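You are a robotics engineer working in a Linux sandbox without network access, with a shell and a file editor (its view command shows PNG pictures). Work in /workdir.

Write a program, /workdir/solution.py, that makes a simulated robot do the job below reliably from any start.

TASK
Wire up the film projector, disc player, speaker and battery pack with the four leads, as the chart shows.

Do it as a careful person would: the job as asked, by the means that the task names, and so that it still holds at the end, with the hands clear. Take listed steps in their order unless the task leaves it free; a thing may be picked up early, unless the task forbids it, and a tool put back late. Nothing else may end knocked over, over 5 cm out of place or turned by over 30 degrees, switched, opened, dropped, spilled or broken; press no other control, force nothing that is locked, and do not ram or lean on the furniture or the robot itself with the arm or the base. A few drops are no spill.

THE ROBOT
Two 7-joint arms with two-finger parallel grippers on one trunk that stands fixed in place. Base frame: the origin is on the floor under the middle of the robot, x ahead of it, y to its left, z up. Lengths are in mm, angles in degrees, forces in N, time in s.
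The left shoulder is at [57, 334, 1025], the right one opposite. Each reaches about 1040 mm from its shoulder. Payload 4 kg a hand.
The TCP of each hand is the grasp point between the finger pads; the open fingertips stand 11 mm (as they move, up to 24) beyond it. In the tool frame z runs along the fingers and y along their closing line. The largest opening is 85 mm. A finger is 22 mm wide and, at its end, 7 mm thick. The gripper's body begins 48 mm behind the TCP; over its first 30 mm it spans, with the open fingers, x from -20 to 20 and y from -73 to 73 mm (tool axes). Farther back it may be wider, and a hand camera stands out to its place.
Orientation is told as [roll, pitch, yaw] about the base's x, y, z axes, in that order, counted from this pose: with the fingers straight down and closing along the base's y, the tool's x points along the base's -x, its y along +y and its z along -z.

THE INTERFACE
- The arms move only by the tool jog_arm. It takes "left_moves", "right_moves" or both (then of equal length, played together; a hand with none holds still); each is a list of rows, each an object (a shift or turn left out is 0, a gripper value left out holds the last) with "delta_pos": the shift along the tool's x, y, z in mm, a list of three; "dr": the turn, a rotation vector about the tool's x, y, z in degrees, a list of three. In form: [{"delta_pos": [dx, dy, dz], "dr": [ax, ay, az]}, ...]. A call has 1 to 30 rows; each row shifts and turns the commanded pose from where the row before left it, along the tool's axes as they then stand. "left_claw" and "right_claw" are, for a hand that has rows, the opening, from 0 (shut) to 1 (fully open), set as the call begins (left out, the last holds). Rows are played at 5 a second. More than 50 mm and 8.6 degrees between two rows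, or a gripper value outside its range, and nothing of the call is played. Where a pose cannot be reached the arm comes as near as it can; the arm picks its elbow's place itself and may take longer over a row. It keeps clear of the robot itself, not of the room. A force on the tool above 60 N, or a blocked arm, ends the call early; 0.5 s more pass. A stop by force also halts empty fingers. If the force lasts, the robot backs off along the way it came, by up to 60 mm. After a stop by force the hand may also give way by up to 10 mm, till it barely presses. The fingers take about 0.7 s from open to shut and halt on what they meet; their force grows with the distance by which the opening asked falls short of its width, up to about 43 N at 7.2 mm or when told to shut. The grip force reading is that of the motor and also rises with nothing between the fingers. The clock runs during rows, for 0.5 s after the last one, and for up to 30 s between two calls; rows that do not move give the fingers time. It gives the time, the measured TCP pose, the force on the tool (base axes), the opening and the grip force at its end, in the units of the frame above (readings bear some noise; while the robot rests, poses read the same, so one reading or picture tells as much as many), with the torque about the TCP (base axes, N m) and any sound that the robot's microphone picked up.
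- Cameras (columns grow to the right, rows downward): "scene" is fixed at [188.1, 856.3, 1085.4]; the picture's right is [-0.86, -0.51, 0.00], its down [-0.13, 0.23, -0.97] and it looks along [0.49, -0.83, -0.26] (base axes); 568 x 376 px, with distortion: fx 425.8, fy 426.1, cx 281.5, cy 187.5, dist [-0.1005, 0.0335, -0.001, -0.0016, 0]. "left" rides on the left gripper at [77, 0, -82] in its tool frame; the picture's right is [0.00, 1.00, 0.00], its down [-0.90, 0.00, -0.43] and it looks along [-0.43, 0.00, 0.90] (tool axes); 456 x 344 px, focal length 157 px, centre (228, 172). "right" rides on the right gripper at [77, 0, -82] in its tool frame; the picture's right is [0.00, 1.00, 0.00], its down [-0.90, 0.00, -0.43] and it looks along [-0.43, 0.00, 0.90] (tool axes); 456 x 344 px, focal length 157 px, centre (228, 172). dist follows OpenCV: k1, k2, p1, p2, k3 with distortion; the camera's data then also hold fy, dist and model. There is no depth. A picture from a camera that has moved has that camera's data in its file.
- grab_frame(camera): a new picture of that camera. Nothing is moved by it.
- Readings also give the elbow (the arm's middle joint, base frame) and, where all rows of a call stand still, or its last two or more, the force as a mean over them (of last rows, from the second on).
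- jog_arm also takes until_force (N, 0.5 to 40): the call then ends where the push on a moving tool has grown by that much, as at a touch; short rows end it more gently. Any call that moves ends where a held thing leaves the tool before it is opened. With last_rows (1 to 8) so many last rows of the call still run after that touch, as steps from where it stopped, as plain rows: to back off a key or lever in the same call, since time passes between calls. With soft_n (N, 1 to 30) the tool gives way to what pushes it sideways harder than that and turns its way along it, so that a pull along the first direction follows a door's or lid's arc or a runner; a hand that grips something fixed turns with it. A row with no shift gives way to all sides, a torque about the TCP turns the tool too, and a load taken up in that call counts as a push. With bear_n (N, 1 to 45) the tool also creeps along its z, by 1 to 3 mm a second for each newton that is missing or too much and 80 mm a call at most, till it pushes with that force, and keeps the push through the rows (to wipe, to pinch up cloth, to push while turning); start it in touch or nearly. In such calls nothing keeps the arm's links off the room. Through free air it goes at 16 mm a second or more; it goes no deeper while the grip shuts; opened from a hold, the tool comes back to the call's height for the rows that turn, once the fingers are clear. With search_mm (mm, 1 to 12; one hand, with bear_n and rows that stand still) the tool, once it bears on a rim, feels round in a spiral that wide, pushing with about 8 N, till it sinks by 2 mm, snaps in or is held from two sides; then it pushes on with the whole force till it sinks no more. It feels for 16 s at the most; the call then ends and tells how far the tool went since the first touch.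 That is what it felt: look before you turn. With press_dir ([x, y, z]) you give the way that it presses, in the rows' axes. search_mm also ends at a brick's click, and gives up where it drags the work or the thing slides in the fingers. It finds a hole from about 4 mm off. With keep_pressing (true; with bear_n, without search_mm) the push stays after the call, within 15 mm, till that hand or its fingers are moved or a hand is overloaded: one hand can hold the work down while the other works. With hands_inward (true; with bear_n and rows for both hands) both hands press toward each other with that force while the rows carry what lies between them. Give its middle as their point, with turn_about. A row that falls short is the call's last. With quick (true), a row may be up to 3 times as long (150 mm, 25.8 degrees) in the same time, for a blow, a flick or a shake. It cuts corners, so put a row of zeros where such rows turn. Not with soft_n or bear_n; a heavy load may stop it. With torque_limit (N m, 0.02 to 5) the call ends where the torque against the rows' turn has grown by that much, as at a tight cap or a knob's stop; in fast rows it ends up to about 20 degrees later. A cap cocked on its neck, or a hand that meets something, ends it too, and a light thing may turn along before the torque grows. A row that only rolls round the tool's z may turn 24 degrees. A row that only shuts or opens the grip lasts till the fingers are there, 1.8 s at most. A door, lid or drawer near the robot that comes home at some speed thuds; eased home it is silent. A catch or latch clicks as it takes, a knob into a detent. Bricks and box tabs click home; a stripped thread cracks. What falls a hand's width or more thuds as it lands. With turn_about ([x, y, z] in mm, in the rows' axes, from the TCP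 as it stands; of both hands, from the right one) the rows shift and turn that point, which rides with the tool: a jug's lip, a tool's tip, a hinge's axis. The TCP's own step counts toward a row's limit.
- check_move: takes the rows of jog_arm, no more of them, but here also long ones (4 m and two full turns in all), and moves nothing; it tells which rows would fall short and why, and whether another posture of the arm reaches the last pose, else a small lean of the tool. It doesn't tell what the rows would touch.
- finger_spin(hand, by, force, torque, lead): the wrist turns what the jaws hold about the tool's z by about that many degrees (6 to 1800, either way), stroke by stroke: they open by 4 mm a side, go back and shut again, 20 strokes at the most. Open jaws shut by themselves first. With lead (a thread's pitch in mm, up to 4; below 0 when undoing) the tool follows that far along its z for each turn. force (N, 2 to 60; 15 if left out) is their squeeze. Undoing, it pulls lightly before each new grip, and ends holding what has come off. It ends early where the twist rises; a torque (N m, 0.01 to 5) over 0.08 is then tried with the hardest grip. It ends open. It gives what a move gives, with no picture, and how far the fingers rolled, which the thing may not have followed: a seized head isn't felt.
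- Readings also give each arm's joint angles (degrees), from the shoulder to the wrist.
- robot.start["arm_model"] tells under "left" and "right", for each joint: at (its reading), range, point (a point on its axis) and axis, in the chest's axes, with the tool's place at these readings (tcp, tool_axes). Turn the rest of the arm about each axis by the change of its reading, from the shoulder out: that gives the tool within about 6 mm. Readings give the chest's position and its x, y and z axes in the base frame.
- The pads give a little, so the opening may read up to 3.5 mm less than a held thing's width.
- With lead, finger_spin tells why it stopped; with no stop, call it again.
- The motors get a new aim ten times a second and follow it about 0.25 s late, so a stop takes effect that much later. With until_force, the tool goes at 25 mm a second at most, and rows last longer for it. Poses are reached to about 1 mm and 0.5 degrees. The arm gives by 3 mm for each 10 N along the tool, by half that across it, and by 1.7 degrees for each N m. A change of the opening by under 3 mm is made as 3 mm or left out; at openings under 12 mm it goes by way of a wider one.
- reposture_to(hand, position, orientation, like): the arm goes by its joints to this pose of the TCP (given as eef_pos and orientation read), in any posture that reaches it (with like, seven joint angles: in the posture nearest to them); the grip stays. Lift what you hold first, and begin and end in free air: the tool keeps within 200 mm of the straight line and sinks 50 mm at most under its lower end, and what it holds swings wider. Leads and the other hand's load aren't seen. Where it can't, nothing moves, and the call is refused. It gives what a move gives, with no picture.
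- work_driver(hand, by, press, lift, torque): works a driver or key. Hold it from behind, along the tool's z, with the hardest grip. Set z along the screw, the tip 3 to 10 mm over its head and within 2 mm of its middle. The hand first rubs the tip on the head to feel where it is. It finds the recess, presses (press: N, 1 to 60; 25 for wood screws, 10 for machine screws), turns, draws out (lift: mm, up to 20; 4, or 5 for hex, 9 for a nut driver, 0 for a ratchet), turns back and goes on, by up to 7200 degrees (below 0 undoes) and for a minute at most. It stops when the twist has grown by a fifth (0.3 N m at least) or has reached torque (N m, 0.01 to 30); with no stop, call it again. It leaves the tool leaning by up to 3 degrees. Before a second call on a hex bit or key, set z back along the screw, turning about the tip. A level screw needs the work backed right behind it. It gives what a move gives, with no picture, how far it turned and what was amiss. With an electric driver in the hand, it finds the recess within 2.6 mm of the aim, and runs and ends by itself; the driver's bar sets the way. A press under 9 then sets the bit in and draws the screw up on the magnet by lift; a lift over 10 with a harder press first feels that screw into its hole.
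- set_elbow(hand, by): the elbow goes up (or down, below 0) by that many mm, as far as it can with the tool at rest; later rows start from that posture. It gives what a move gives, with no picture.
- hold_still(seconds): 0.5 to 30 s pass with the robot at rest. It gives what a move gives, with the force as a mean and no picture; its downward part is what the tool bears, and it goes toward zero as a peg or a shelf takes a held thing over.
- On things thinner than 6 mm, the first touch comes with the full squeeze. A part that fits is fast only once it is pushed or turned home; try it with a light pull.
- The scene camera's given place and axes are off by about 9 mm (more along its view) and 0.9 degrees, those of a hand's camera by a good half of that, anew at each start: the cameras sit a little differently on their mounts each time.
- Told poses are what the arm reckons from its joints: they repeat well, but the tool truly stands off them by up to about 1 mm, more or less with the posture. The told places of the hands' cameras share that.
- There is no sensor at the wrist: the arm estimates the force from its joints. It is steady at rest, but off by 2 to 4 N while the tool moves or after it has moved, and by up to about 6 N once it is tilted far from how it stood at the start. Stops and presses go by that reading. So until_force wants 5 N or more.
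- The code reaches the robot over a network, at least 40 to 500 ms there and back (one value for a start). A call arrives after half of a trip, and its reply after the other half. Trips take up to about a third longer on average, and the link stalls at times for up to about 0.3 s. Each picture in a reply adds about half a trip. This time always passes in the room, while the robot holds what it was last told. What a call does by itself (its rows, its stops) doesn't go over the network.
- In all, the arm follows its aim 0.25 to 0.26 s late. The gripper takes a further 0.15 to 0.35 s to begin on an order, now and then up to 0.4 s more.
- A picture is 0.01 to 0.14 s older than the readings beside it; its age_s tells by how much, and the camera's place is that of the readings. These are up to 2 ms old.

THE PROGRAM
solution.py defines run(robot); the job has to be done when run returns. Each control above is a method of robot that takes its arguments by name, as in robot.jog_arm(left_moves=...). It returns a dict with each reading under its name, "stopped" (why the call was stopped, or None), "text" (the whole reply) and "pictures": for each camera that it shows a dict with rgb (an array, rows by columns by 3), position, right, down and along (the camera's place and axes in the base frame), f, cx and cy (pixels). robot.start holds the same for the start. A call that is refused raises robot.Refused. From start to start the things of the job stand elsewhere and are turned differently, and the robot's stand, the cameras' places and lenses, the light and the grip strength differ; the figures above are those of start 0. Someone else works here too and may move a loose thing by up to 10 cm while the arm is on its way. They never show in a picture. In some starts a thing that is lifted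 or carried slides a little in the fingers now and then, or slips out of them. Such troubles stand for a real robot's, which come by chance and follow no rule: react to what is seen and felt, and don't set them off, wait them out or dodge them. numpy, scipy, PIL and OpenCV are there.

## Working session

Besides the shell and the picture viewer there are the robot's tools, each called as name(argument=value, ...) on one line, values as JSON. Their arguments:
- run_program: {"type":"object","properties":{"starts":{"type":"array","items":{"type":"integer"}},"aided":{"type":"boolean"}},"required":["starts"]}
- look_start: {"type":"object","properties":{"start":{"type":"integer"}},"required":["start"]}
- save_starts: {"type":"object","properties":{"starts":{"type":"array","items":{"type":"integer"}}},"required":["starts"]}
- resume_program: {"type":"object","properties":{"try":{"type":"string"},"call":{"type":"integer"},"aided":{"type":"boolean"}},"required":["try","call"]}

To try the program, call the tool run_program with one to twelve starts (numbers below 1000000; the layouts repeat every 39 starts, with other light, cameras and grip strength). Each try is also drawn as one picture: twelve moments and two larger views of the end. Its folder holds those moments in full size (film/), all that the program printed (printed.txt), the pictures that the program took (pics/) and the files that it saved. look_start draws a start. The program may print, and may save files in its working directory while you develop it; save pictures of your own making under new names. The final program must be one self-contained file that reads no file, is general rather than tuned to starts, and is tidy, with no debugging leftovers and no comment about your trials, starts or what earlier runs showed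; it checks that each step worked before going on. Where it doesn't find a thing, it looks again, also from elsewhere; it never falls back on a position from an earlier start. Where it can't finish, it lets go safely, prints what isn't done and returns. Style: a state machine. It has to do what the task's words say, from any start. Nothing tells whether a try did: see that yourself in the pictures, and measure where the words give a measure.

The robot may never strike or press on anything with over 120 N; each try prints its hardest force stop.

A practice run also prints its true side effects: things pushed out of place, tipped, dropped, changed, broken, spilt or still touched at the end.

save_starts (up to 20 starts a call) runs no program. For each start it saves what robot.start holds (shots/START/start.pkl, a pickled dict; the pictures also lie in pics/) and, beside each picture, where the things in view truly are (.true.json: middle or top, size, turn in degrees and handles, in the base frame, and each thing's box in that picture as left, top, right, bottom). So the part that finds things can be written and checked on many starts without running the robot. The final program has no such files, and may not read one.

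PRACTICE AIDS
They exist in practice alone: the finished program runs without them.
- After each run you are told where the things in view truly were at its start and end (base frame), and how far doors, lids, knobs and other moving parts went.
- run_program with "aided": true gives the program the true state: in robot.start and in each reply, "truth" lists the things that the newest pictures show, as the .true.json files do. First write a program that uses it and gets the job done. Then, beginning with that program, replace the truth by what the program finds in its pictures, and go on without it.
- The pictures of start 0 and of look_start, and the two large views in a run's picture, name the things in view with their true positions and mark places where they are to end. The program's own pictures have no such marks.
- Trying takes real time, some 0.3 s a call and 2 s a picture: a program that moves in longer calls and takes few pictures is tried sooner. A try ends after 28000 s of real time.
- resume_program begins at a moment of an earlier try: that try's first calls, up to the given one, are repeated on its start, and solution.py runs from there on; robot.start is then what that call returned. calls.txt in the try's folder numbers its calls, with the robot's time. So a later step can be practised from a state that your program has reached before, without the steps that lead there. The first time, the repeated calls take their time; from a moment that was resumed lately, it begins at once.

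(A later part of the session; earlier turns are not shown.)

```bash
cd /workdir && cat src/01_head.py src/05_arm.py src/06_grasp.py
```

```text
"""Wires up the film projector, disc player, speaker and battery pack as the chart shows.

The program is a state machine (see Job). It finds the devices, calibrates both hand cameras
on their sockets, and then takes one plug after the other from the table to its socket.
Lengths are in mm, angles in degrees and forces in N, all in the base frame unless told otherwise.
"""
import collections
import enum
import functools
import itertools
from dataclasses import dataclass, replace

import cv2
import numpy as np
from scipy.optimize import least_squares
from scipy.spatial.transform import Rotation

# ---------------------------------------------------------------------------------------------
# The things of the job
# ---------------------------------------------------------------------------------------------

TABLE_GUESS = 740.0          # usual height of a table; each hand measures the true one
TABLE_RGB = (165, 115, 60)
SOCKET_HEIGHT = 36.0         # of a socket's middle over the table
STRIP_HALF = 12.0            # half height of the light strip that bears the sockets
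STRIP_INSET = 5.5            # from the strip's ends to the device's sides
DEVICE_DEPTH = 160.0
SLEEVE = 11.0                # length of the sleeve between a plug's body and its cord
CORD = 4.6                   # thickness of a cord


@dataclass(frozen=True)
class PlugKind:
    """A plug. Its origin is the middle of its body's front, and its x runs towards its pin."""
    name: str
    colour: str
    width: float
    height: float
    length: float
    pin: float
    hole: tuple
    is_round: bool


USB_C = PlugKind("USB-C", "white", 13, 9, 26, 7, (9.3, 3.4), False)
USB_A = PlugKind("USB-A", "white", 17, 10, 26, 10, (13.0, 5.4), False)
HDMI = PlugKind("HDMI", "blue", 21, 12, 27, 9, (14.8, 5.3), False)
BARREL = PlugKind("barrel", "red", 12, 12, 27, 10, (6.1, 6.1), True)
JACK = PlugKind("jack", "green", 11, 11, 27, 14, (4.0, 4.0), True)
KINDS = (USB_C, USB_A, HDMI, BARREL, JACK)
LEAD_RGB = {"white": (250, 230, 185), "blue": (50, 77, 120), "red": (178, 50, 34), "green": (60, 120, 54)}


@dataclass(frozen=True)
class DeviceKind:
    """A device. Its origin is on the table under the middle of its face, and its x runs into it."""
    name: str
    width: float
    height: float
    body_rgb: tuple
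    strip_rgb: tuple
    sockets: tuple           # each: label, distance to the left of the middle, plug kind


BATTERY = DeviceKind("battery pack", 130, 95, (195, 90, 35), (190, 185, 178),
                     (("5 V", 33, USB_A), ("19 V", -33, BARREL)))
PROJECTOR = DeviceKind("film projector", 260, 95, (228, 224, 216), (182, 180, 174),
                       (("19 V IN", 95, BARREL), ("VIDEO IN", 32, HDMI), ("MIC", -32, JACK),
                        ("SOUND OUT", -95, JACK)))
PLAYER = DeviceKind("disc player", 190, 68, (62, 58, 58), (215, 210, 202),
                    (("5 V IN", 45, USB_C), ("VIDEO OUT", -45, HDMI)))
SPEAKER = DeviceKind("speaker", 120, 170, (108, 106, 106), (220, 215, 205), (("SOUND IN", 0, JACK),))
DEVICES = (BATTERY, PROJECTOR, PLAYER, SPEAKER)


@dataclass(frozen=True)
class Socket:
    device: DeviceKind
    label: str
    offset: float
    kind: PlugKind

    @property
    def place(self):
        """Its middle, in the device's frame."""
        return 0.0, self.offset, SOCKET_HEIGHT

    def __str__(self):
        return f"{self.label} of the {self.device.name}"


SOCKETS = [Socket(device, *entry) for device in DEVICES for entry in device.sockets]


def socket_of(device, label):
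    return next(socket for socket in SOCKETS if (socket.device, socket.label) == (device, label))


CHART = {                    # MIC stays empty
    "white": (socket_of(PLAYER, "5 V IN"), socket_of(BATTERY, "5 V")),
    "blue": (socket_of(PLAYER, "VIDEO OUT"), socket_of(PROJECTOR, "VIDEO IN")),
    "red": (socket_of(BATTERY, "19 V"), socket_of(PROJECTOR, "19 V IN")),
    "green": (socket_of(PROJECTOR, "SOUND OUT"), socket_of(SPEAKER, "SOUND IN")),
}
WIRED = tuple(itertools.chain(*CHART.values()))

# ---------------------------------------------------------------------------------------------
# Geometry
# ---------------------------------------------------------------------------------------------

FINGERS_DOWN = np.diag([-1.0, 1.0, -1.0])
UP = np.array([0.0, 0.0, 1.0])


def euler(roll, pitch, yaw):
    return Rotation.from_euler("xyz", (roll, pitch, yaw), degrees=True).as_matrix()


def wrap(angle):
    return (angle + 180.0) % 360.0 - 180.0


def grid(*axes):
    """All combinations of the values on the axes, one to a row."""
    return np.stack(np.meshgrid(*axes, indexing="ij"), -1).reshape(-1, len(axes)).astype(float)


def span(low, high, step):
    return np.linspace(low, high, max(2, int(np.ceil((high - low) / step)) + 1))


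@dataclass(frozen=True)
class Pose:
    """A place and axes (the columns of a matrix)."""
    origin: np.ndarray
    axes: np.ndarray

    def __matmul__(self, other):
        return Pose(self.outer(other.origin), self.axes @ other.axes)

    def inverse(self):
        return Pose(-self.origin @ self.axes, self.axes.T)

    def outer(self, points):
        return self.origin + np.asarray(points, float) @ self.axes.T

    def inner(self, points):
        return (np.asarray(points, float) - self.origin) @ self.axes

    def moved(self, x=0.0, y=0.0, z=0.0):
        """Shifted along its own axes."""
        return Pose(self.outer((x, y, z)), self.axes)

    def plus(self, shift):
        """Shifted along the base's axes."""
        return Pose(self.origin + shift, self.axes)

    def turn_to(self, other):
        """The rotation vector, in its own axes, that turns it like the other."""
        return Rotation.from_matrix(self.axes.T @ other.axes).as_rotvec(degrees=True)

    def turned(self, turn):
        """Turned by a rotation vector in its own axes."""
        return Pose(self.origin, self.axes @ Rotation.from_rotvec(turn, degrees=True).as_matrix())

    @property
    def yaw(self):
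        return np.degrees(np.arctan2(-self.axes[0, 1], self.axes[1, 1]))

    @property
    def pitch(self):
        return -np.degrees(np.arcsin(self.axes[2, 0]))


def level_pose(x, y, z, yaw=0.0, pitch=0.0):
    return Pose(np.array([x, y, z], float), euler(0, pitch, yaw))


def hand_pose(x, y, z, yaw=0.0, lean=0.0, roll=0.0):
    """A hand with the fingers down, or leaning so that they point ahead by that angle."""
    return Pose(np.array([x, y, z], float), euler(roll, -lean, yaw) @ FINGERS_DOWN)


def hand_place(hand):
    """The x, y, z, yaw, lean and roll of a hand."""
    roll, pitch, yaw = Rotation.from_matrix(hand.axes @ FINGERS_DOWN).as_euler("xyz", degrees=True)
    return np.array([*hand.origin, yaw, -pitch, roll])


def box_distance(points, low, high):
    """Distance of points from a box along the axes; below zero inside it."""
    out = np.maximum(np.subtract(low, points), np.subtract(points, high))
    return np.linalg.norm(np.maximum(out, 0), axis=-1) + np.minimum(out.max(-1), 0)


def outline_distance(point, outline):
    """Distance of a point from the convex hull of others, seen from above; below zero inside it."""
    return -cv2.pointPolygonTest(cv2.convexHull(outline[:, :2].astype(np.float32)), tuple(map(float, point[:2])), True)


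# ---------------------------------------------------------------------------------------------
# The gripper's shape, in the tool frame
# ---------------------------------------------------------------------------------------------

FULL_OPENING = 85.0
FINGER_HALF = 11.0
FINGER_THICKNESS = 7.0


def finger_reach(opening):
    """How far the fingertips stand beyond the TCP; they swing on links as they shut."""
    return np.sqrt(57.2 ** 2 - (opening / 2 - 5) ** 2) - 32.8


def finger_solids(opening):
    """Corner points of convex solids that hold the fingers, their links and the palm."""
    tip, half = finger_reach(opening), opening / 2
    solids = [grid((-20, 20), (-40, 40), (-78, -46))]
    for side in (-1, 1):
        solids.append(np.vstack([grid((-FINGER_HALF, FINGER_HALF), (side * half, side * (half + thickness)), (z,))
                                 for z, thickness in ((tip, FINGER_THICKNESS + 0.5), (tip - 18, 14), (tip - 42, 14))]))
        solids.append(np.vstack([grid((-14, 14), (side * (half + 1), side * (half + 30)), (tip - 40,)),
                                 grid((-20, 20), (side * 6, side * 73), (-70,))]))
    return solids


@functools.cache
def hand_points(opening):
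    """Points all over the hand, with its camera, its cable box and the wrist."""
    parts = []
    for solid in finger_solids(opening):
        parts += [solid] + [np.linspace(a, b, 7)[1:-1] for a, b in itertools.combinations(solid, 2)]
    around = np.radians(np.arange(0, 360, 20))
    for z in span(-240, -78, 15):
        radius = 38 if z > -150 else 46
        parts.append(np.stack([radius * np.cos(around), radius * np.sin(around), np.full_like(around, z)], 1))
    parts.append(grid((-58,), span(-20, 20, 10), span(-120, -83, 10)))
    parts.append(grid((66, 97), (-18, 0, 18), (-115, -83)))
    parts.append(grid((76,), span(-48, 48, 16), (-170, -140)))
    return np.vstack(parts)


# ---------------------------------------------------------------------------------------------
# Moving an arm
# ---------------------------------------------------------------------------------------------


class Arm:
    """One arm with its gripper and its camera."""
    ROWS_PER_CALL = 30
    TURN_PER_ROW = 7.0

    def __init__(self, robot, name):
        self.robot, self.name = robot, name
        self.side = 1 if name == "left" else -1
        self.reading = robot.start
        self.aim = self.pose             # the commanded pose, from which the next rows count
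        self.mount = None                # the camera's true place on the hand, once it is known
        self.table = TABLE_GUESS         # the table's height as this arm reckons it
        self.sounds = ""
        model = robot.start["arm_model"][name]
        shoulder, elbow, wrist = np.array(model["point"])[1::2]
        self.shoulder = shoulder + robot.start["chest position"]
        self.length = np.linalg.norm(elbow - shoulder) + np.linalg.norm(wrist - elbow)
        self.hand_length = np.linalg.norm(wrist - model["tcp"])

    @property
    def pose(self):
        return Pose(np.array(self.reading[f"{self.name}_eef_pos"], float),
                    euler(*self.reading[f"{self.name}_orientation"]) @ FINGERS_DOWN)

    @property
    def force(self):
        return np.array(self.reading[f"{self.name}_contact_force"], float)

    @property
    def opening(self):
        return self.reading[f"{self.name}_grip_width"]

    def look(self):
        picture = self.robot.grab_frame(camera=self.name)["pictures"][self.name]
        return View(picture, self.pose, self.opening, self.mount)

    @staticmethod
    def line(start, goal, step, turn=TURN_PER_ROW):
        """Poses on the way from start to goal."""
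        first = hand_place(start)
        way = hand_place(goal) - first
        count = int(max(np.linalg.norm(way[:3]) / step, np.linalg.norm(way[3:]) / turn)) + 1
        return [hand_pose(*first + way * k / count) for k in range(1, count)] + [goal]

    def route(self, goals, step, turn=TURN_PER_ROW):
        return [pose for a, b in itertools.pairwise([self.aim, *goals]) for pose in self.line(a, b, step, turn)]

    def _rows(self, poses):
        return [{"delta_pos": a.inner(b.origin).tolist(), "dr": a.turn_to(b).tolist()}
                for a, b in itertools.pairwise([self.aim, *poses])]

    def is_near(self, hand):
        """Whether the arm is long enough for the pose, with a little to spare."""
        return np.linalg.norm(hand.outer((0, 0, -self.hand_length)) - self.shoulder) < self.length - 8

    def within_reach(self, hand):
        """The pose, drawn back as far as the arm's length asks for."""
        return next(filter(self.is_near, (hand.plus((-back, 0, 0)) for back in range(0, 400, 5))), hand)

    def can_reach(self, goals):
        rows = self._rows(self.route(goals, step=200, turn=45))
        return "fall short" not in self.robot.check_move(**{f"{self.name}_moves": rows})["text"]

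    def play(self, poses, opening=None, **options):
        """Goes through the poses, one to a row. Gives whether nothing stopped it."""
        if opening is not None:
            options[f"{self.name}_claw"] = float(np.clip(opening / FULL_OPENING, 0, 1))
        for first in range(0, len(poses), self.ROWS_PER_CALL):
            part = poses[first:first + self.ROWS_PER_CALL]
            self.reading = self.robot.jog_arm(**{f"{self.name}_moves": self._rows(part)}, **options)
            self.sounds += str(self.reading.get("heard", ""))
            self.aim = self.pose if self.reading["stopped"] else part[-1]
            if self.reading["stopped"]:
                return False
        return True

    def move(self, *goals, step=40.0, opening=None, **options):
        """Goes through the goals in straight lines. Gives whether it got to the last."""
        self.play(self.route(goals, step), opening, **options)
        there = np.linalg.norm(self.pose.origin - goals[-1].origin) < 6 and \
            np.linalg.norm(self.pose.turn_to(goals[-1])) < 4
        if not there:
            self.aim = self.pose
        return there

    def settle(self, goal):
        """Takes out what the arm stands off a goal that it was just sent to."""
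        for _ in range(2):
            error = goal.origin - self.pose.origin
            if 0.5 < abs(error).max() < 4:
                self.play([self.aim.plus(0.9 * error)])

    def set_opening(self, opening):
        self.play([self.aim] * 3, opening)


# ---------------------------------------------------------------------------------------------
# What is known of the table
# ---------------------------------------------------------------------------------------------


class Bench:
    """Where the devices stand and which sockets hold their plug."""

    def __init__(self):
        self.faces = {}
        self.filled = set()

    @property
    def front(self):
        """The x of the foremost face."""
        return min(face.origin[0] for face in self.faces.values())

    def face(self, device, arm):
        """A device's pose, at the height at which this arm finds the table."""
        face = self.faces[device]
        return face.plus((arm.table - face.origin[2]) * UP)

    def seat(self, socket, arm):
        """The pose of a plug that is home in the socket."""
        return self.face(socket.device, arm).moved(*socket.place)

    def empty(self, device):
        return [socket for socket in SOCKETS if socket.device is device and socket not in self.filled]

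    def loop(self, colour, arm):
        """Points round the loop in which a lead hangs once both its plugs are in."""
        seats = sorted((self.seat(socket, arm) for socket in CHART[colour]), key=lambda seat: seat.origin[1])
        return np.vstack([seat.outer(((0, 0, 0), (-95, -3 * side, 0), (-143, -32 * side, 0)))
                          for seat, side in zip(seats, (-1, 1))])

    def boxes(self, with_plugs=True):
        """What stands on the table: each a pose and two corners."""
        boxes = []
        for device, face in self.faces.items():
            half = device.width / 2
            boxes.append((face, (0, -half, 0), (DEVICE_DEPTH, half, device.height)))
            boxes.append((face, (20, -half - 30, 0), (DEVICE_DEPTH, half + 30, 30)))       # its rails
        for socket in self.filled if with_plugs else ():
            half = np.array([socket.kind.width, socket.kind.height]) / 2
            boxes.append((self.faces[socket.device].moved(*socket.place),
                          (-socket.kind.length - SLEEVE - 5, *-half), (0, *half)))
        return boxes

    def room(self, hand, opening):
        """How far a hand in this pose is from all that stands on the table."""
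        points = hand.outer(hand_points(int(np.ceil(opening))))
        return min([box_distance(pose.inner(points), low, high).min() for pose, low, high in self.boxes()] + [999.0])

    def leads_in(self, view, arm, with_plugs=True):
        """The leads in a view, as far as they show against the table."""
        hidden = [pose.outer(grid(*zip(np.subtract(low, 2), np.add(high, 2)))) for pose, low, high in self.boxes(with_plugs)]
        return LeadView(view, arm.table, hidden, self.front)


# ---------------------------------------------------------------------------------------------
# Planning grasps
# ---------------------------------------------------------------------------------------------

TIP_GAP = 0.8                # between the shut fingertips and the table
SOCKET_LEANS = (20, 27, 33)  # the hand leans back to keep clear of the devices
MOST_YAW = 100.0             # of a hand, either way
SLEEVE_OPENING = 27.0


class Clutter:
    """Maps from above, a cell to a mm, of what is in the fingers' way near a plug."""
    REACH = 240

    def __init__(self, plug, bench):
        leads, view, self.front = plug.seen_in, plug.seen_in.view, bench.front
        axis = np.arange(-self.REACH, self.REACH + 1)
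        self.points = grid(plug.middle[0] + axis, plug.middle[1] + axis, (leads.table + CORD / 2,))
        self.points = self.points.reshape(len(axis), len(axis), 3)
        shows = leads.open * (1 - view.covered(plug.solids() + [plug.pin_solid()], 1))
        self.seen = view.sample(leads.open, self.points) > 0.5
        self.lying = view.sample(np.max(list(leads.shares.values()), axis=0) * shows, self.points) > 0.5
        disc = cv2.getStructuringElement(cv2.MORPH_ELLIPSE, (int(2 * CORD),) * 2)
        self.thick = cv2.morphologyEx(self.lying.astype(np.uint8), cv2.MORPH_OPEN, disc) > 0
        self.hanging = np.zeros_like(self.lying)
        for socket in bench.filled:
            x, y, _ = np.moveaxis(bench.faces[socket.device].moved(*socket.place).inner(self.points), -1, 0)
            self.hanging |= (x > -60) & (abs(y) < socket.kind.width / 2 + 3)
            # The cord sinks from its socket to the table, and one picture can't tell how high it is.
            for height in range(6, 39, 3) if socket.kind.colour != plug.kind.colour else ():
                near = np.hypot(x, y) < 210 - 3 * height
                if near.any():
                    cord = leads.shares[socket.kind.colour] * shows
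                    self.hanging |= near & (view.sample(cord, self.points + height * UP) > 0.5)
        self.hanging = cv2.dilate(self.hanging.astype(np.uint8), np.ones((5, 5), np.uint8)) > 0

    def cells(self, points):
        return np.round(points[:, :2] - self.points[0, 0, :2]).astype(np.int32)

    def count(self, image, points):
        """How many of the points are marked in a map."""
        return image[tuple(np.clip(self.cells(points), 0, 2 * self.REACH).T)].sum()

    def bars_way(self, start, end):
        """Whether shut fingers would meet something on their way just over the table."""
        strip = np.linspace(start, end, 60)[:, None] + grid((-12, 0, 12), span(-12, 12, 3), (0,))
        return self.count(self.hanging, strip.reshape(-1, 3)) > 2

    def free_spot(self, x, y, outlines=()):
        """A place for the plug's middle near x, y, with room for the fingers round it and outside the outlines."""
        taken = ((self.lying | self.hanging) + 0.2 * ~self.seen).astype(np.float32)
        for outline in outlines:
            cv2.fillConvexPoly(taken, cv2.convexHull(self.cells(outline)[:, ::-1].copy()), 1)
        crowd = cv2.blur(taken, (43, 59)) + 0.5 * cv2.blur(taken, (71, 81))
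        cost = 900 * crowd + np.linalg.norm(self.points[..., :2] - (x, y), axis=-1)
        cost[(self.points[..., 0] > self.front - 60) | (self.points[..., 0] < self.front - 185)] += 2000
        return self.points[np.unravel_index(cost.argmin(), cost.shape)]


class Purpose(enum.IntEnum):
    PLUG_IN = enum.auto()        # a firm grip on the plug's body
    SHIFT = enum.auto()          # a grip on its body that only serves to lay it elsewhere
    TUG = enum.auto()            # a grip on its cord, to draw it out from where it lies


@dataclass(frozen=True)
class Footing:
    """Where the fingertips stand: a place in the plug's frame, and their gaps to the table and to its sides."""
    purpose: Purpose
    place: Pose
    width: float
    height: float
    left: float
    right: float
    skew: float = 0.0            # between the fingers' faces and a cord that they take

    @property
    def opening(self):
        return self.width + self.left + self.right

    def point(self, plug):
        return plug.pose.outer(self.place.origin)

    def pull(self, plug, spot):
        """The shift of a grip on the cord that draws the plug to a spot."""
        point, way = self.point(plug), spot - plug.middle - (10, 0, 0)
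        return (spot - point + way / np.linalg.norm(way) * np.linalg.norm(point - plug.middle)) * (1, 1, 0)

    def is_free(self, plug, clutter):
        """Whether nothing else is where the fingers come down and shut."""
        half, outside = self.width / 2, FINGER_THICKNESS + 1.0
        across = np.concatenate([np.arange(half + 0.5, half + self.left + outside),
                                 -np.arange(half + 0.5, half + self.right + outside)])
        points = grid(np.arange(-FINGER_HALF, FINGER_HALF + 1), across, (0,)) @ euler(0, 0, self.skew).T
        points = (plug.pose @ self.place).outer(points[abs(points[:, 1]) > half])
        lying = clutter.thick if self.height > CORD else clutter.lying
        return clutter.count(lying, points) + clutter.count(clutter.hanging, points) < 4


@dataclass(frozen=True)
class Grasp:
    footing: Footing
    turn: float                  # half a turn, where the plug or its cord points backwards
    lean: float

    def hand(self, plug, arm):
        footing, place = self.footing, plug.pose @ self.footing.place
        axes = hand_pose(0, 0, 0, place.yaw + footing.skew + self.turn, self.lean).axes
        tips = place.outer((0, (footing.left - footing.right) / 2, 0))
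        tips[2] = arm.table + footing.height + FINGER_HALF * abs(np.sin(np.radians(self.lean)))
        return Pose(tips - finger_reach(footing.width) * axes[:, 2], axes)

    def laid(self, plug, spot, arm):
        """The plug's pose once it is laid on a spot, pointing as far ahead as the wrist can turn it."""
        yaw = np.copysign(self.turn / 2, plug.pose.yaw)
        return level_pose(*spot[:2], arm.table + plug.kind.height / 2, yaw).moved(plug.kind.length / 2)


def is_crossed(plug, clutter):
    """Whether a cord runs over or under the plug's body, so that it may not lie flat."""
    along = np.arange(-plug.kind.length + 3, 5)
    sides = [plug.pose.outer(grid(along, (side * (plug.kind.width / 2 + 3),), (0,))) for side in (-1, 1)]
    return all(clutter.count(clutter.lying, points) > 2 for points in sides)


def is_covered(plug, clutter):
    """Whether another lead lies on the plug, or hangs over it or its pin."""
    kind = plug.kind
    top = plug.pose.outer(grid(np.arange(-kind.length - 4, -3), (-2, 0, 2), (kind.height / 2,)))
    sides = plug.pose.outer(grid(np.arange(-kind.length, kind.pin + 1), (-kind.width / 2 - 1, kind.width / 2 + 1), (0,)))
    return plug.seen_in.hidden(kind.colour, top) > 6 or clutter.count(clutter.hanging, sides) > 3


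def free_footings(plug, clutter, spot):
    """The footings that are free of other things, the best first. spot: where the plug could be laid."""
    width, sides = plug.kind.width, ((6, 6), (3, 3), (1.2, 5), (5, 1.2), (1.5, 1.5))
    footings = []
    if not is_covered(plug, clutter):
        purposes = (Purpose.SHIFT,) if is_crossed(plug, clutter) else (Purpose.PLUG_IN, Purpose.SHIFT)
        for purpose, back, gaps in itertools.product(purposes, (14.5, 18, 21, 10, 5, 27), sides):
            if purpose is Purpose.SHIFT or 14 < back < 22:
                footings.append(Footing(purpose, level_pose(-back, 0, 0), width, TIP_GAP, *gaps))
        if not plug.kind.is_round:
            footings += [Footing(Purpose.SHIFT, level_pose(-back, 0, 0), width, CORD + 0.6, 3, 3) for back in (13, 7, 20)]
    tugs = [Footing(Purpose.TUG, plug.pose.inverse() @ pose, 9.0, TIP_GAP - 0.3, gap, gap, skew)
            for pose in plug.seen_in.cord(plug, 180)
            for skew, gap in ((0, 4), (0, 1.5), (30, 10), (-30, 10), (55, 21), (-55, 21))]
    footings += sorted(tugs, key=lambda tug: (clutter.bars_way(tug.point(plug), tug.point(plug) + tug.pull(plug, spot)),
                                              np.linalg.norm(tug.place.origin) + abs(tug.skew)))
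    return [footing for footing in footings if footing.is_free(plug, clutter)]


def grasps_for(errand, footings, arm, bench):
    """Yields the grasps that keep the hand clear of the devices, each with the hand's first and last pose."""
    plug = errand.plug
    for footing in footings:
        turn = 180.0 * (abs(wrap(plug.pose.yaw + footing.place.yaw + footing.skew)) > MOST_YAW)
        for lean in SOCKET_LEANS if footing.purpose is Purpose.PLUG_IN else (0, 12, -12, 25, -25):
            grasp = Grasp(footing, turn, lean)
            first = grasp.hand(plug, arm)
            if footing.purpose is Purpose.PLUG_IN:
                last = bench.seat(errand.socket, arm) @ plug.pose.inverse() @ first
                fits = not turn and bench.room(last, footing.width + 12) > 2.5
            elif footing.purpose is Purpose.SHIFT:
                last, fits = grasp.laid(plug, errand.spot, arm) @ plug.pose.inverse() @ first, True
            else:
                last = first.plus(footing.pull(plug, errand.spot))
                fits = bench.room(last, footing.width + 12) > 5
            if fits and arm.is_near(first) and \
                    all(bench.room(first.plus(up * UP), footing.opening) > 3 for up in range(0, 61, 15)):
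                yield grasp, first, last


def sleeve_grips(kind, side):
    """Yields poses of a plug in the tool frame, with the fingers on its sleeve just behind its body.

    The first ones lean far back and to the side, where the wrist bears a push best.
    """
    for lean, roll in ((40, -25 * side), (40, 25 * side), (40, 0), (33, 0), (25, 0)):
        hand = Pose(np.array([-kind.length - 4.0, 0, 0]), euler(roll, 0, 0) @ hand_pose(0, 0, 0, 0, lean).axes)
        yield hand.moved(FINGER_HALF, 0, 3 - finger_reach(7)).inverse()


def has_room_for_sleeve(hand, bench):
    return all(bench.room(pose, SLEEVE_OPENING) > 3 for pose in (hand.plus((10, 0, 0)), hand.moved(z=-25), hand.moved(z=-50)))
```

```bash
cd /workdir && sed -n 298,448p src/07_job.py && cat dev.py
```

```text
    def move_aside(self, errand, mate, outlines):
        """Plans to move a plug out of the outlines; given its mate, towards that, which may have to make room first."""
        apart = mate.plug.middle[1] - errand.plug.middle[1] if mate else 0.0
        if mate and abs(apart) < 150 and not self.clearings[mate.socket]:
            errand = mate
        x, y, _ = errand.plug.middle
        errand.spot = Clutter(errand.plug, self.bench).free_spot(x, y + 75 * np.sign(apart), outlines)
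        errand.is_in_way, self.errand = True, errand
        self.clearings[errand.socket] += 1
        return State.APPROACH

    def search(self, colour):
        """The loose plugs of a lead, looked for from one place after the other."""
        sockets, front = self.open_sockets(colour), self.bench.front
        row = [face.origin[1] for face in self.bench.faces.values()]
        likely = self.last_seen.pop(colour, np.mean([self.bench.seat(s, self.left).origin[1] for s in CHART[colour]]))
        ys = [likely, *sorted(span(min(row) - 120, max(row) + 160, 230), key=lambda y: abs(y - likely))]
        plugs = []
        for count, ((back, lean), y) in enumerate(itertools.product(((145, 10), (45, 0), (220, 0)), ys), 1):
            arm = self.arms_for(y)[0]
            view = self.look_from(arm, hand_pose(front - back, y, arm.table + 150, 0, lean))
            xs, ys_near = front + np.arange(-340, 70, 2.0), y + np.arange(-270, 271, 2.0)
            kinds = {socket.kind for socket in sockets}
            plugs = distinct(plugs + find_plugs(self.bench.leads_in(view, arm), kinds, xs, ys_near, self.duds))
            if sum(plug.score > 0.72 or count >= len(ys) for plug in plugs) >= len(sockets):
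                break
        plugs = sorted(plugs[:len(sockets)], key=lambda plug: -plug.middle[1])
        if plugs:
            self.last_seen[colour] = np.mean([plug.middle[1] for plug in plugs])
        return plugs

    def errands_for(self, colour, plugs):
        """Pairs the plugs, given from left to right, with sockets; the best errand first."""
        seats = {socket: self.bench.seat(socket, self.left).origin for socket in self.open_sockets(colour)}
        if len(plugs) == len(seats) and len({socket.kind for socket in seats}) == 1:
            pairs = zip(plugs, sorted(seats, key=lambda socket: -seats[socket][1]))
        else:
            pairs = [(plug, min((socket for socket in seats if socket.kind is plug.kind),
                                key=lambda socket: abs(seats[socket][1] - plug.middle[1]))) for plug in plugs]

        def cost(errand):
            """A short way is best, but a plug that is carried past its mate twists the cord into a loop."""
            here, there = errand.plug.middle, seats[errand.socket]
            apart = [(there[1] - mate.middle[1]) * np.sign(here[1] - mate.middle[1])
                     for mate in plugs if mate is not errand.plug]
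            return np.linalg.norm(there - here) + 5 * max(0, 60 - min(apart, default=60))

        return sorted(itertools.starmap(Errand, pairs), key=cost)

    def set_back(self, reason):
        print(f"{self.errand.socket}: {reason}")
        self.setbacks[self.errand.socket] += 1
        return State.CHOOSE

    def dud(self, reason):
        self.duds.append(self.errand.plug)
        return self.set_back(reason)

    def arms_for_errand(self):
        errand, plug = self.errand, self.errand.plug
        end = errand.spot if errand.is_in_way else self.bench.seat(errand.socket, self.left).origin
        yaw = plug.pose.yaw if abs(plug.pose.yaw) < MOST_YAW else wrap(plug.pose.yaw + 180)
        arms = self.arms_for((plug.middle[1] + end[1]) / 2 + 1.5 * yaw)
        return [arm for arm in arms if arm.side * plug.middle[1] > -260]

    def spot_on_way(self, plug):
        """A free spot for the errand's plug, a little nearer to its socket, or else out from under a cord."""
        (x, y, _), clutter = plug.middle, Clutter(plug, self.bench)
        if is_covered(plug, clutter):
            return clutter.free_spot(x - 90, y)
        socket_y = self.bench.seat(self.errand.socket, self.left).origin[1]
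        return clutter.free_spot(self.bench.front - 110, np.clip(socket_y, y - 60, y + 60))

    def approach(self):
        errand = self.errand
        if not errand.is_in_way:
            errand.spot = self.spot_on_way(errand.plug)
        if not self.look_closely():
            return self.dud("the plug isn't where it seemed to be")
        footings = [footing for footing in free_footings(errand.plug, Clutter(errand.plug, self.bench), errand.spot)
                    if not any(purpose is footing.purpose and np.linalg.norm(point - footing.point(errand.plug)) < 8
                               for purpose, point in self.failed_grips)]
        for purpose, arm in itertools.product(Purpose, self.arms_for_errand()):
            if purpose is Purpose.PLUG_IN and \
                    (errand.is_in_way or arm.side * self.bench.seat(errand.socket, arm).origin[1] < -220):
                continue
            grasps = grasps_for(errand, [footing for footing in footings if footing.purpose is purpose], arm, self.bench)
            for grasp, first, last in itertools.islice(grasps, 3 if purpose is Purpose.PLUG_IN else 12):
                if arm.can_reach([first, last]):
                    errand.arm, errand.grasp = arm, grasp
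                    return State.GRIP
        self.failed_grips = []
        return self.set_back("there is no room for the fingers at the plug")

    def look_closely(self):
        """Whether the errand's plug shows from above at its place. Notes its place and its kind more exactly."""
        errand, (x, y, _) = self.errand, self.errand.plug.middle
        arms = self.arms_for_errand()
        arm = next((arm for arm in arms if arm.is_near(hand_pose(x + 30, y, arm.table + 110, 0, 24))), arms[0])
        leads = self.bench.leads_in(self.look_down(arm, x, y, (85, 150)), arm)
        sockets = {socket.kind: socket for socket in (*self.open_sockets(errand.plug.kind.colour), errand.socket)}
        near = np.arange(-70, 71, 2.0)
        for found in find_plugs(leads, sockets, x + near, y + near, self.duds):
            if np.linalg.norm(found.middle - errand.plug.middle) < 13:
                errand.plug, errand.socket = found, sockets[found.kind]
                return True
        return False

    def grip(self):
        errand, arm, footing = self.errand, self.errand.arm, self.errand.grasp.footing
        self.failed_grips.append((footing.purpose, footing.point(errand.plug)))
        if not self.travel(arm, errand.grasp.hand(errand.plug, arm).plus(48 * UP), opening=footing.opening):
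            return self.set_back("the hand doesn't get over the plug")
        if footing.purpose is not Purpose.TUG:
            lying = errand.plug.pose.plus((arm.table - errand.plug.seen_in.table) * UP)
            plug = fit_plug(self.bench.leads_in(arm.look(), arm), replace(errand.plug, pose=lying), (4, 4, 6))
            if plug.score < 0.55 or np.linalg.norm(plug.middle - errand.plug.middle) > 7:
                return self.dud("the plug isn't where it seemed to be")
            errand.plug = plug
        hand = errand.grasp.hand(errand.plug, arm)
        arm.move(hand.plus(14 * UP), step=18)
        arm.settle(hand.plus(14 * UP))
        arm.play([arm.aim.plus(-7 * UP), arm.aim.plus(-14 * UP)])
        if arm.force[2] > 12 or abs(arm.pose.origin[2] - hand.origin[2]) > 2.5:
            arm.move(hand.plus(self.CARRY_HEIGHT * UP))
            return self.set_back("the fingers came down on something")
        arm.set_opening(0)
        kind = errand.plug.kind
        if not self.still_holds() and footing.purpose is not Purpose.TUG and \
                kind.height - 1.5 < arm.opening < np.hypot(kind.width, kind.height) + 1:
            footing = replace(footing, purpose=Purpose.SHIFT, width=arm.opening)      # a twisted cord has rolled the plug
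            errand.grasp = replace(errand.grasp, footing=footing)
        if not self.still_holds():
            width = arm.opening
            arm.set_opening(footing.opening)
            arm.move(hand.plus(self.CARRY_HEIGHT * UP))
            return self.dud(f"the fingers shut to {width} mm")
        errand.taken_at = hand
        errand.held = hand.plus(arm.pose.origin - hand.origin).inverse() @ errand.plug.pose
        self.duds = []
        self.reseats.clear()
        if footing.purpose is Purpose.PLUG_IN:
            self.note_hold()
        arm.move(hand.plus(8 * UP), step=8)
        if footing.purpose is not Purpose.TUG:
            self.go(arm, hand.plus(self.CARRY_HEIGHT * UP))
        return State.SIGHT if footing.purpose is Purpose.PLUG_IN else State.LAY_DOWN

    def note_hold(self):
        """Notes how the plug lies in the fingers, which have centred it and lined it up."""
        errand, hand = self.errand, self.errand.arm.pose


# ======== development only ========
import pickle, time as _time
np.set_printoptions(precision=1, suppress=True, linewidth=200)
import builtins
def print(*a):
    with open('dev.txt', 'a') as f: builtins.print(*a, file=f)
    if str(a[0]).startswith(('Not', 'All', 'A call', 'The ')): builtins.print(*a)
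DEV = {'n': 0, 'truth': [], 'job': None, 'state': ''}
def _tp(colour, near):
    c = [t for t in DEV['truth'] if t['name'] == colour + ' plug']
    if not c: return None
    return min(c, key=lambda t: np.linalg.norm(np.array(t['centre']) - near))
def _cmp(plug):
    t = _tp(plug.kind.colour, plug.middle)
    if t is None: return ''
    c = plug.pose.outer((plug.kind.pin - t['size'][2] / 2, 0, 0))
    return 'true-est %s dyaw %.0f dpitch %.0f' % ((np.array(t['centre']) - c) @ plug.pose.axes, wrap(t['yaw'] + 90 - plug.pose.yaw), 90 - t['tilt'] - plug.pose.pitch)
_look = Arm.look
def _dlook(self):
    r = self.robot.grab_frame(camera=self.name)
    DEV['truth'] = r.get('truth', []); DEV['n'] += 1
    j = DEV['job']
    pickle.dump(dict(pic=dict(r['pictures'][self.name]), hand=(self.pose.origin, self.pose.axes), opening=self.opening, mount=self.mount, table=self.table, arm=self.name,
                     truth=DEV['truth'], state=DEV['state'], faces={d.name: (*f.origin, f.yaw) for d, f in j.bench.faces.items()},
                     filled=[(s.device.name, s.label) for s in j.bench.filled]), open('v%03d.pkl' % DEV['n'], 'wb'))
    return View(r['pictures'][self.name], self.pose, self.opening, self.mount)
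Arm.look = _dlook
def _wrap(cls, name, after):
    f = getattr(cls, name)
    def g(self, *a, **k):
        r = f(self, *a, **k); after(self, r, *a); return r
    setattr(cls, name, g)
def _state(name):
    f = getattr(Job, name)
    def g(self):
        DEV['job'] = self; DEV['state'] = name
        try: r = f(self)
        except Snag: print('  #SNAG in', name, 'v%d' % DEV['n'], [(a.reading['stopped'] or '')[:90] for a in (self.left, self.right)]); raise
        e = self.errand
        (name in ('survey', 'calibrate', 'grip', 'push', 'lay_down', 'inspect', 'reseat', 'finish', 'clear', 'recover') or r.name == 'CHOOSE' and name != 'release') and print('  #%s -> %s v%d t=%.0f %s' % (name, r.name, DEV['n'], max(a.reading['t'] for a in (self.left, self.right)), e.arm.name if e and e.arm else ''))
        return r
    setattr(Job, name, g)
for _s in State:
    if _s.name != 'DONE': _state(_s.name.lower())
_wrap(Job, 'calibrate', lambda j, r: print('  #cal', [(a.mount, round(a.table, 2)) for a in (j.left, j.right)], {d.name[0]: np.array([*f.origin[:2], f.yaw]) for d, f in j.bench.faces.items()}))
_wrap(Job, 'search', lambda j, r, c: print('  #search', c, [(p.kind.name, p.middle[:2], round(p.pose.yaw), round(float(p.score), 2)) for p in r]))
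def _plan(j, r):
    e = j.errand
    if e.grasp: f = e.grasp.footing; print('  #plan', e.arm.name, f.purpose.name, f.place.origin[:2], f.height, f.left, f.right, hand_place(e.grasp.hand(e.plug, e.arm))[:5], f.purpose.name != 'PLUG_IN' and e.spot[:2], 'inway' * e.is_in_way)
_wrap(Job, 'approach', _plan)
def _hold(j, r):
    e = j.errand
    print('  #hold w', e.arm.opening, e.picture and e.picture.slides(r), _cmp(Plug(e.plug.kind, e.arm.pose @ e.held)))
_wrap(Job, 'hold_picture', _hold)
def _sees(j, r, *a):
    e = j.errand; f = j.bench.faces[e.socket.device]; t = [t for t in DEV['truth'] if t['name'] == e.socket.device.name]
    tf = t and level_pose(*t[0]['centre'][:2], 740, t[0]['yaw'] + 90).moved(-t[0]['size'][1] / 2)
    print('  #sees', r, np.array([*f.origin[:2], f.yaw]), tf and np.array([*tf.origin[:2], tf.yaw]), _cmp(Plug(e.plug.kind, e.arm.pose @ e.held)))
_wrap(Job, 'sees_socket', _sees)
_press = Job.press
def _dpress(self, start, *a, **k):
    axes = self.bench.seat(self.errand.socket, self.errand.arm).axes
    arm = self.errand.arm; log = []; steer = self.steer; front = self.errand.held.origin
    def p(*a, **k):
        r = steer(*a, **k); log.append((self.depth(), *((arm.pose.outer(front) - start.outer(front)) @ axes)[1:], *(arm.force @ axes))); return r
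    self.steer = p
    try: r = _press(self, start, *a, **k)
    finally: del self.steer
    log = np.array(log)
    print('  #press', self.errand.plug.kind.name, 'SNAP' if 'snap' in arm.sounds else 'FAIL', arm.sounds, (arm.reading['stopped'] or '')[:60], 'w', arm.opening, 'maxF %.0f' % -log[:, 3].min(), 'lat', abs(log[:, 4:]).max(0), 'off', abs(log[:, 1:3]).max(0), ' '.join('%.1f:%.0f(%.1f)' % (l[0], -l[3], l[2]) for l in log))
    return r
Job.press = _dpress
_play = Arm.play
def _dplay(self, *a, **k):
    n = len(self.sounds); r = _play(self, *a, **k)
    if self.sounds[n:].replace('snap', '').strip(" []',") or ('snap' in self.sounds[n:] and DEV['state'] not in ('push', 'reseat')): print('  #HEARD', DEV['state'], self.sounds[n:], 't=%.0f' % self.reading['t'])
    return r
Arm.play = _dplay
def _located(j, r, arm, device):
    f = j.bench.faces.get(device); t = [t for t in DEV['truth'] if t['name'] == device.name]
    tf = t and level_pose(*t[0]['centre'][:2], 740, t[0]['yaw'] + 90).moved(-t[0]['size'][1] / 2)
    DEV['state'] != 'survey' and print('  #locate', device.name, r, 'v%d' % DEV['n'], np.array([*f.origin[:2], f.yaw]), tf and np.array([*tf.origin[:2], tf.yaw]))
_wrap(Job, 'locate', _located)
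def _moved(arm, r, *goals):
    if not r: print('  #MOVE SHORT', arm.name, hand_place(goals[-1]), hand_place(arm.pose), arm.force, (arm.reading['stopped'] or '')[:100])
_wrap(Arm, 'move', _moved)
def _seated(j, r, arm, socket):
    print('  #seated', socket, 'v%d' % DEV['n'], r and (j.bench.seat(socket, arm).inner(r.pose.origin), round(wrap(r.pose.yaw - j.bench.seat(socket, arm).yaw)), round(float(r.score), 2), _cmp(r)))
_wrap(Job, 'seated_plug', _seated)
```

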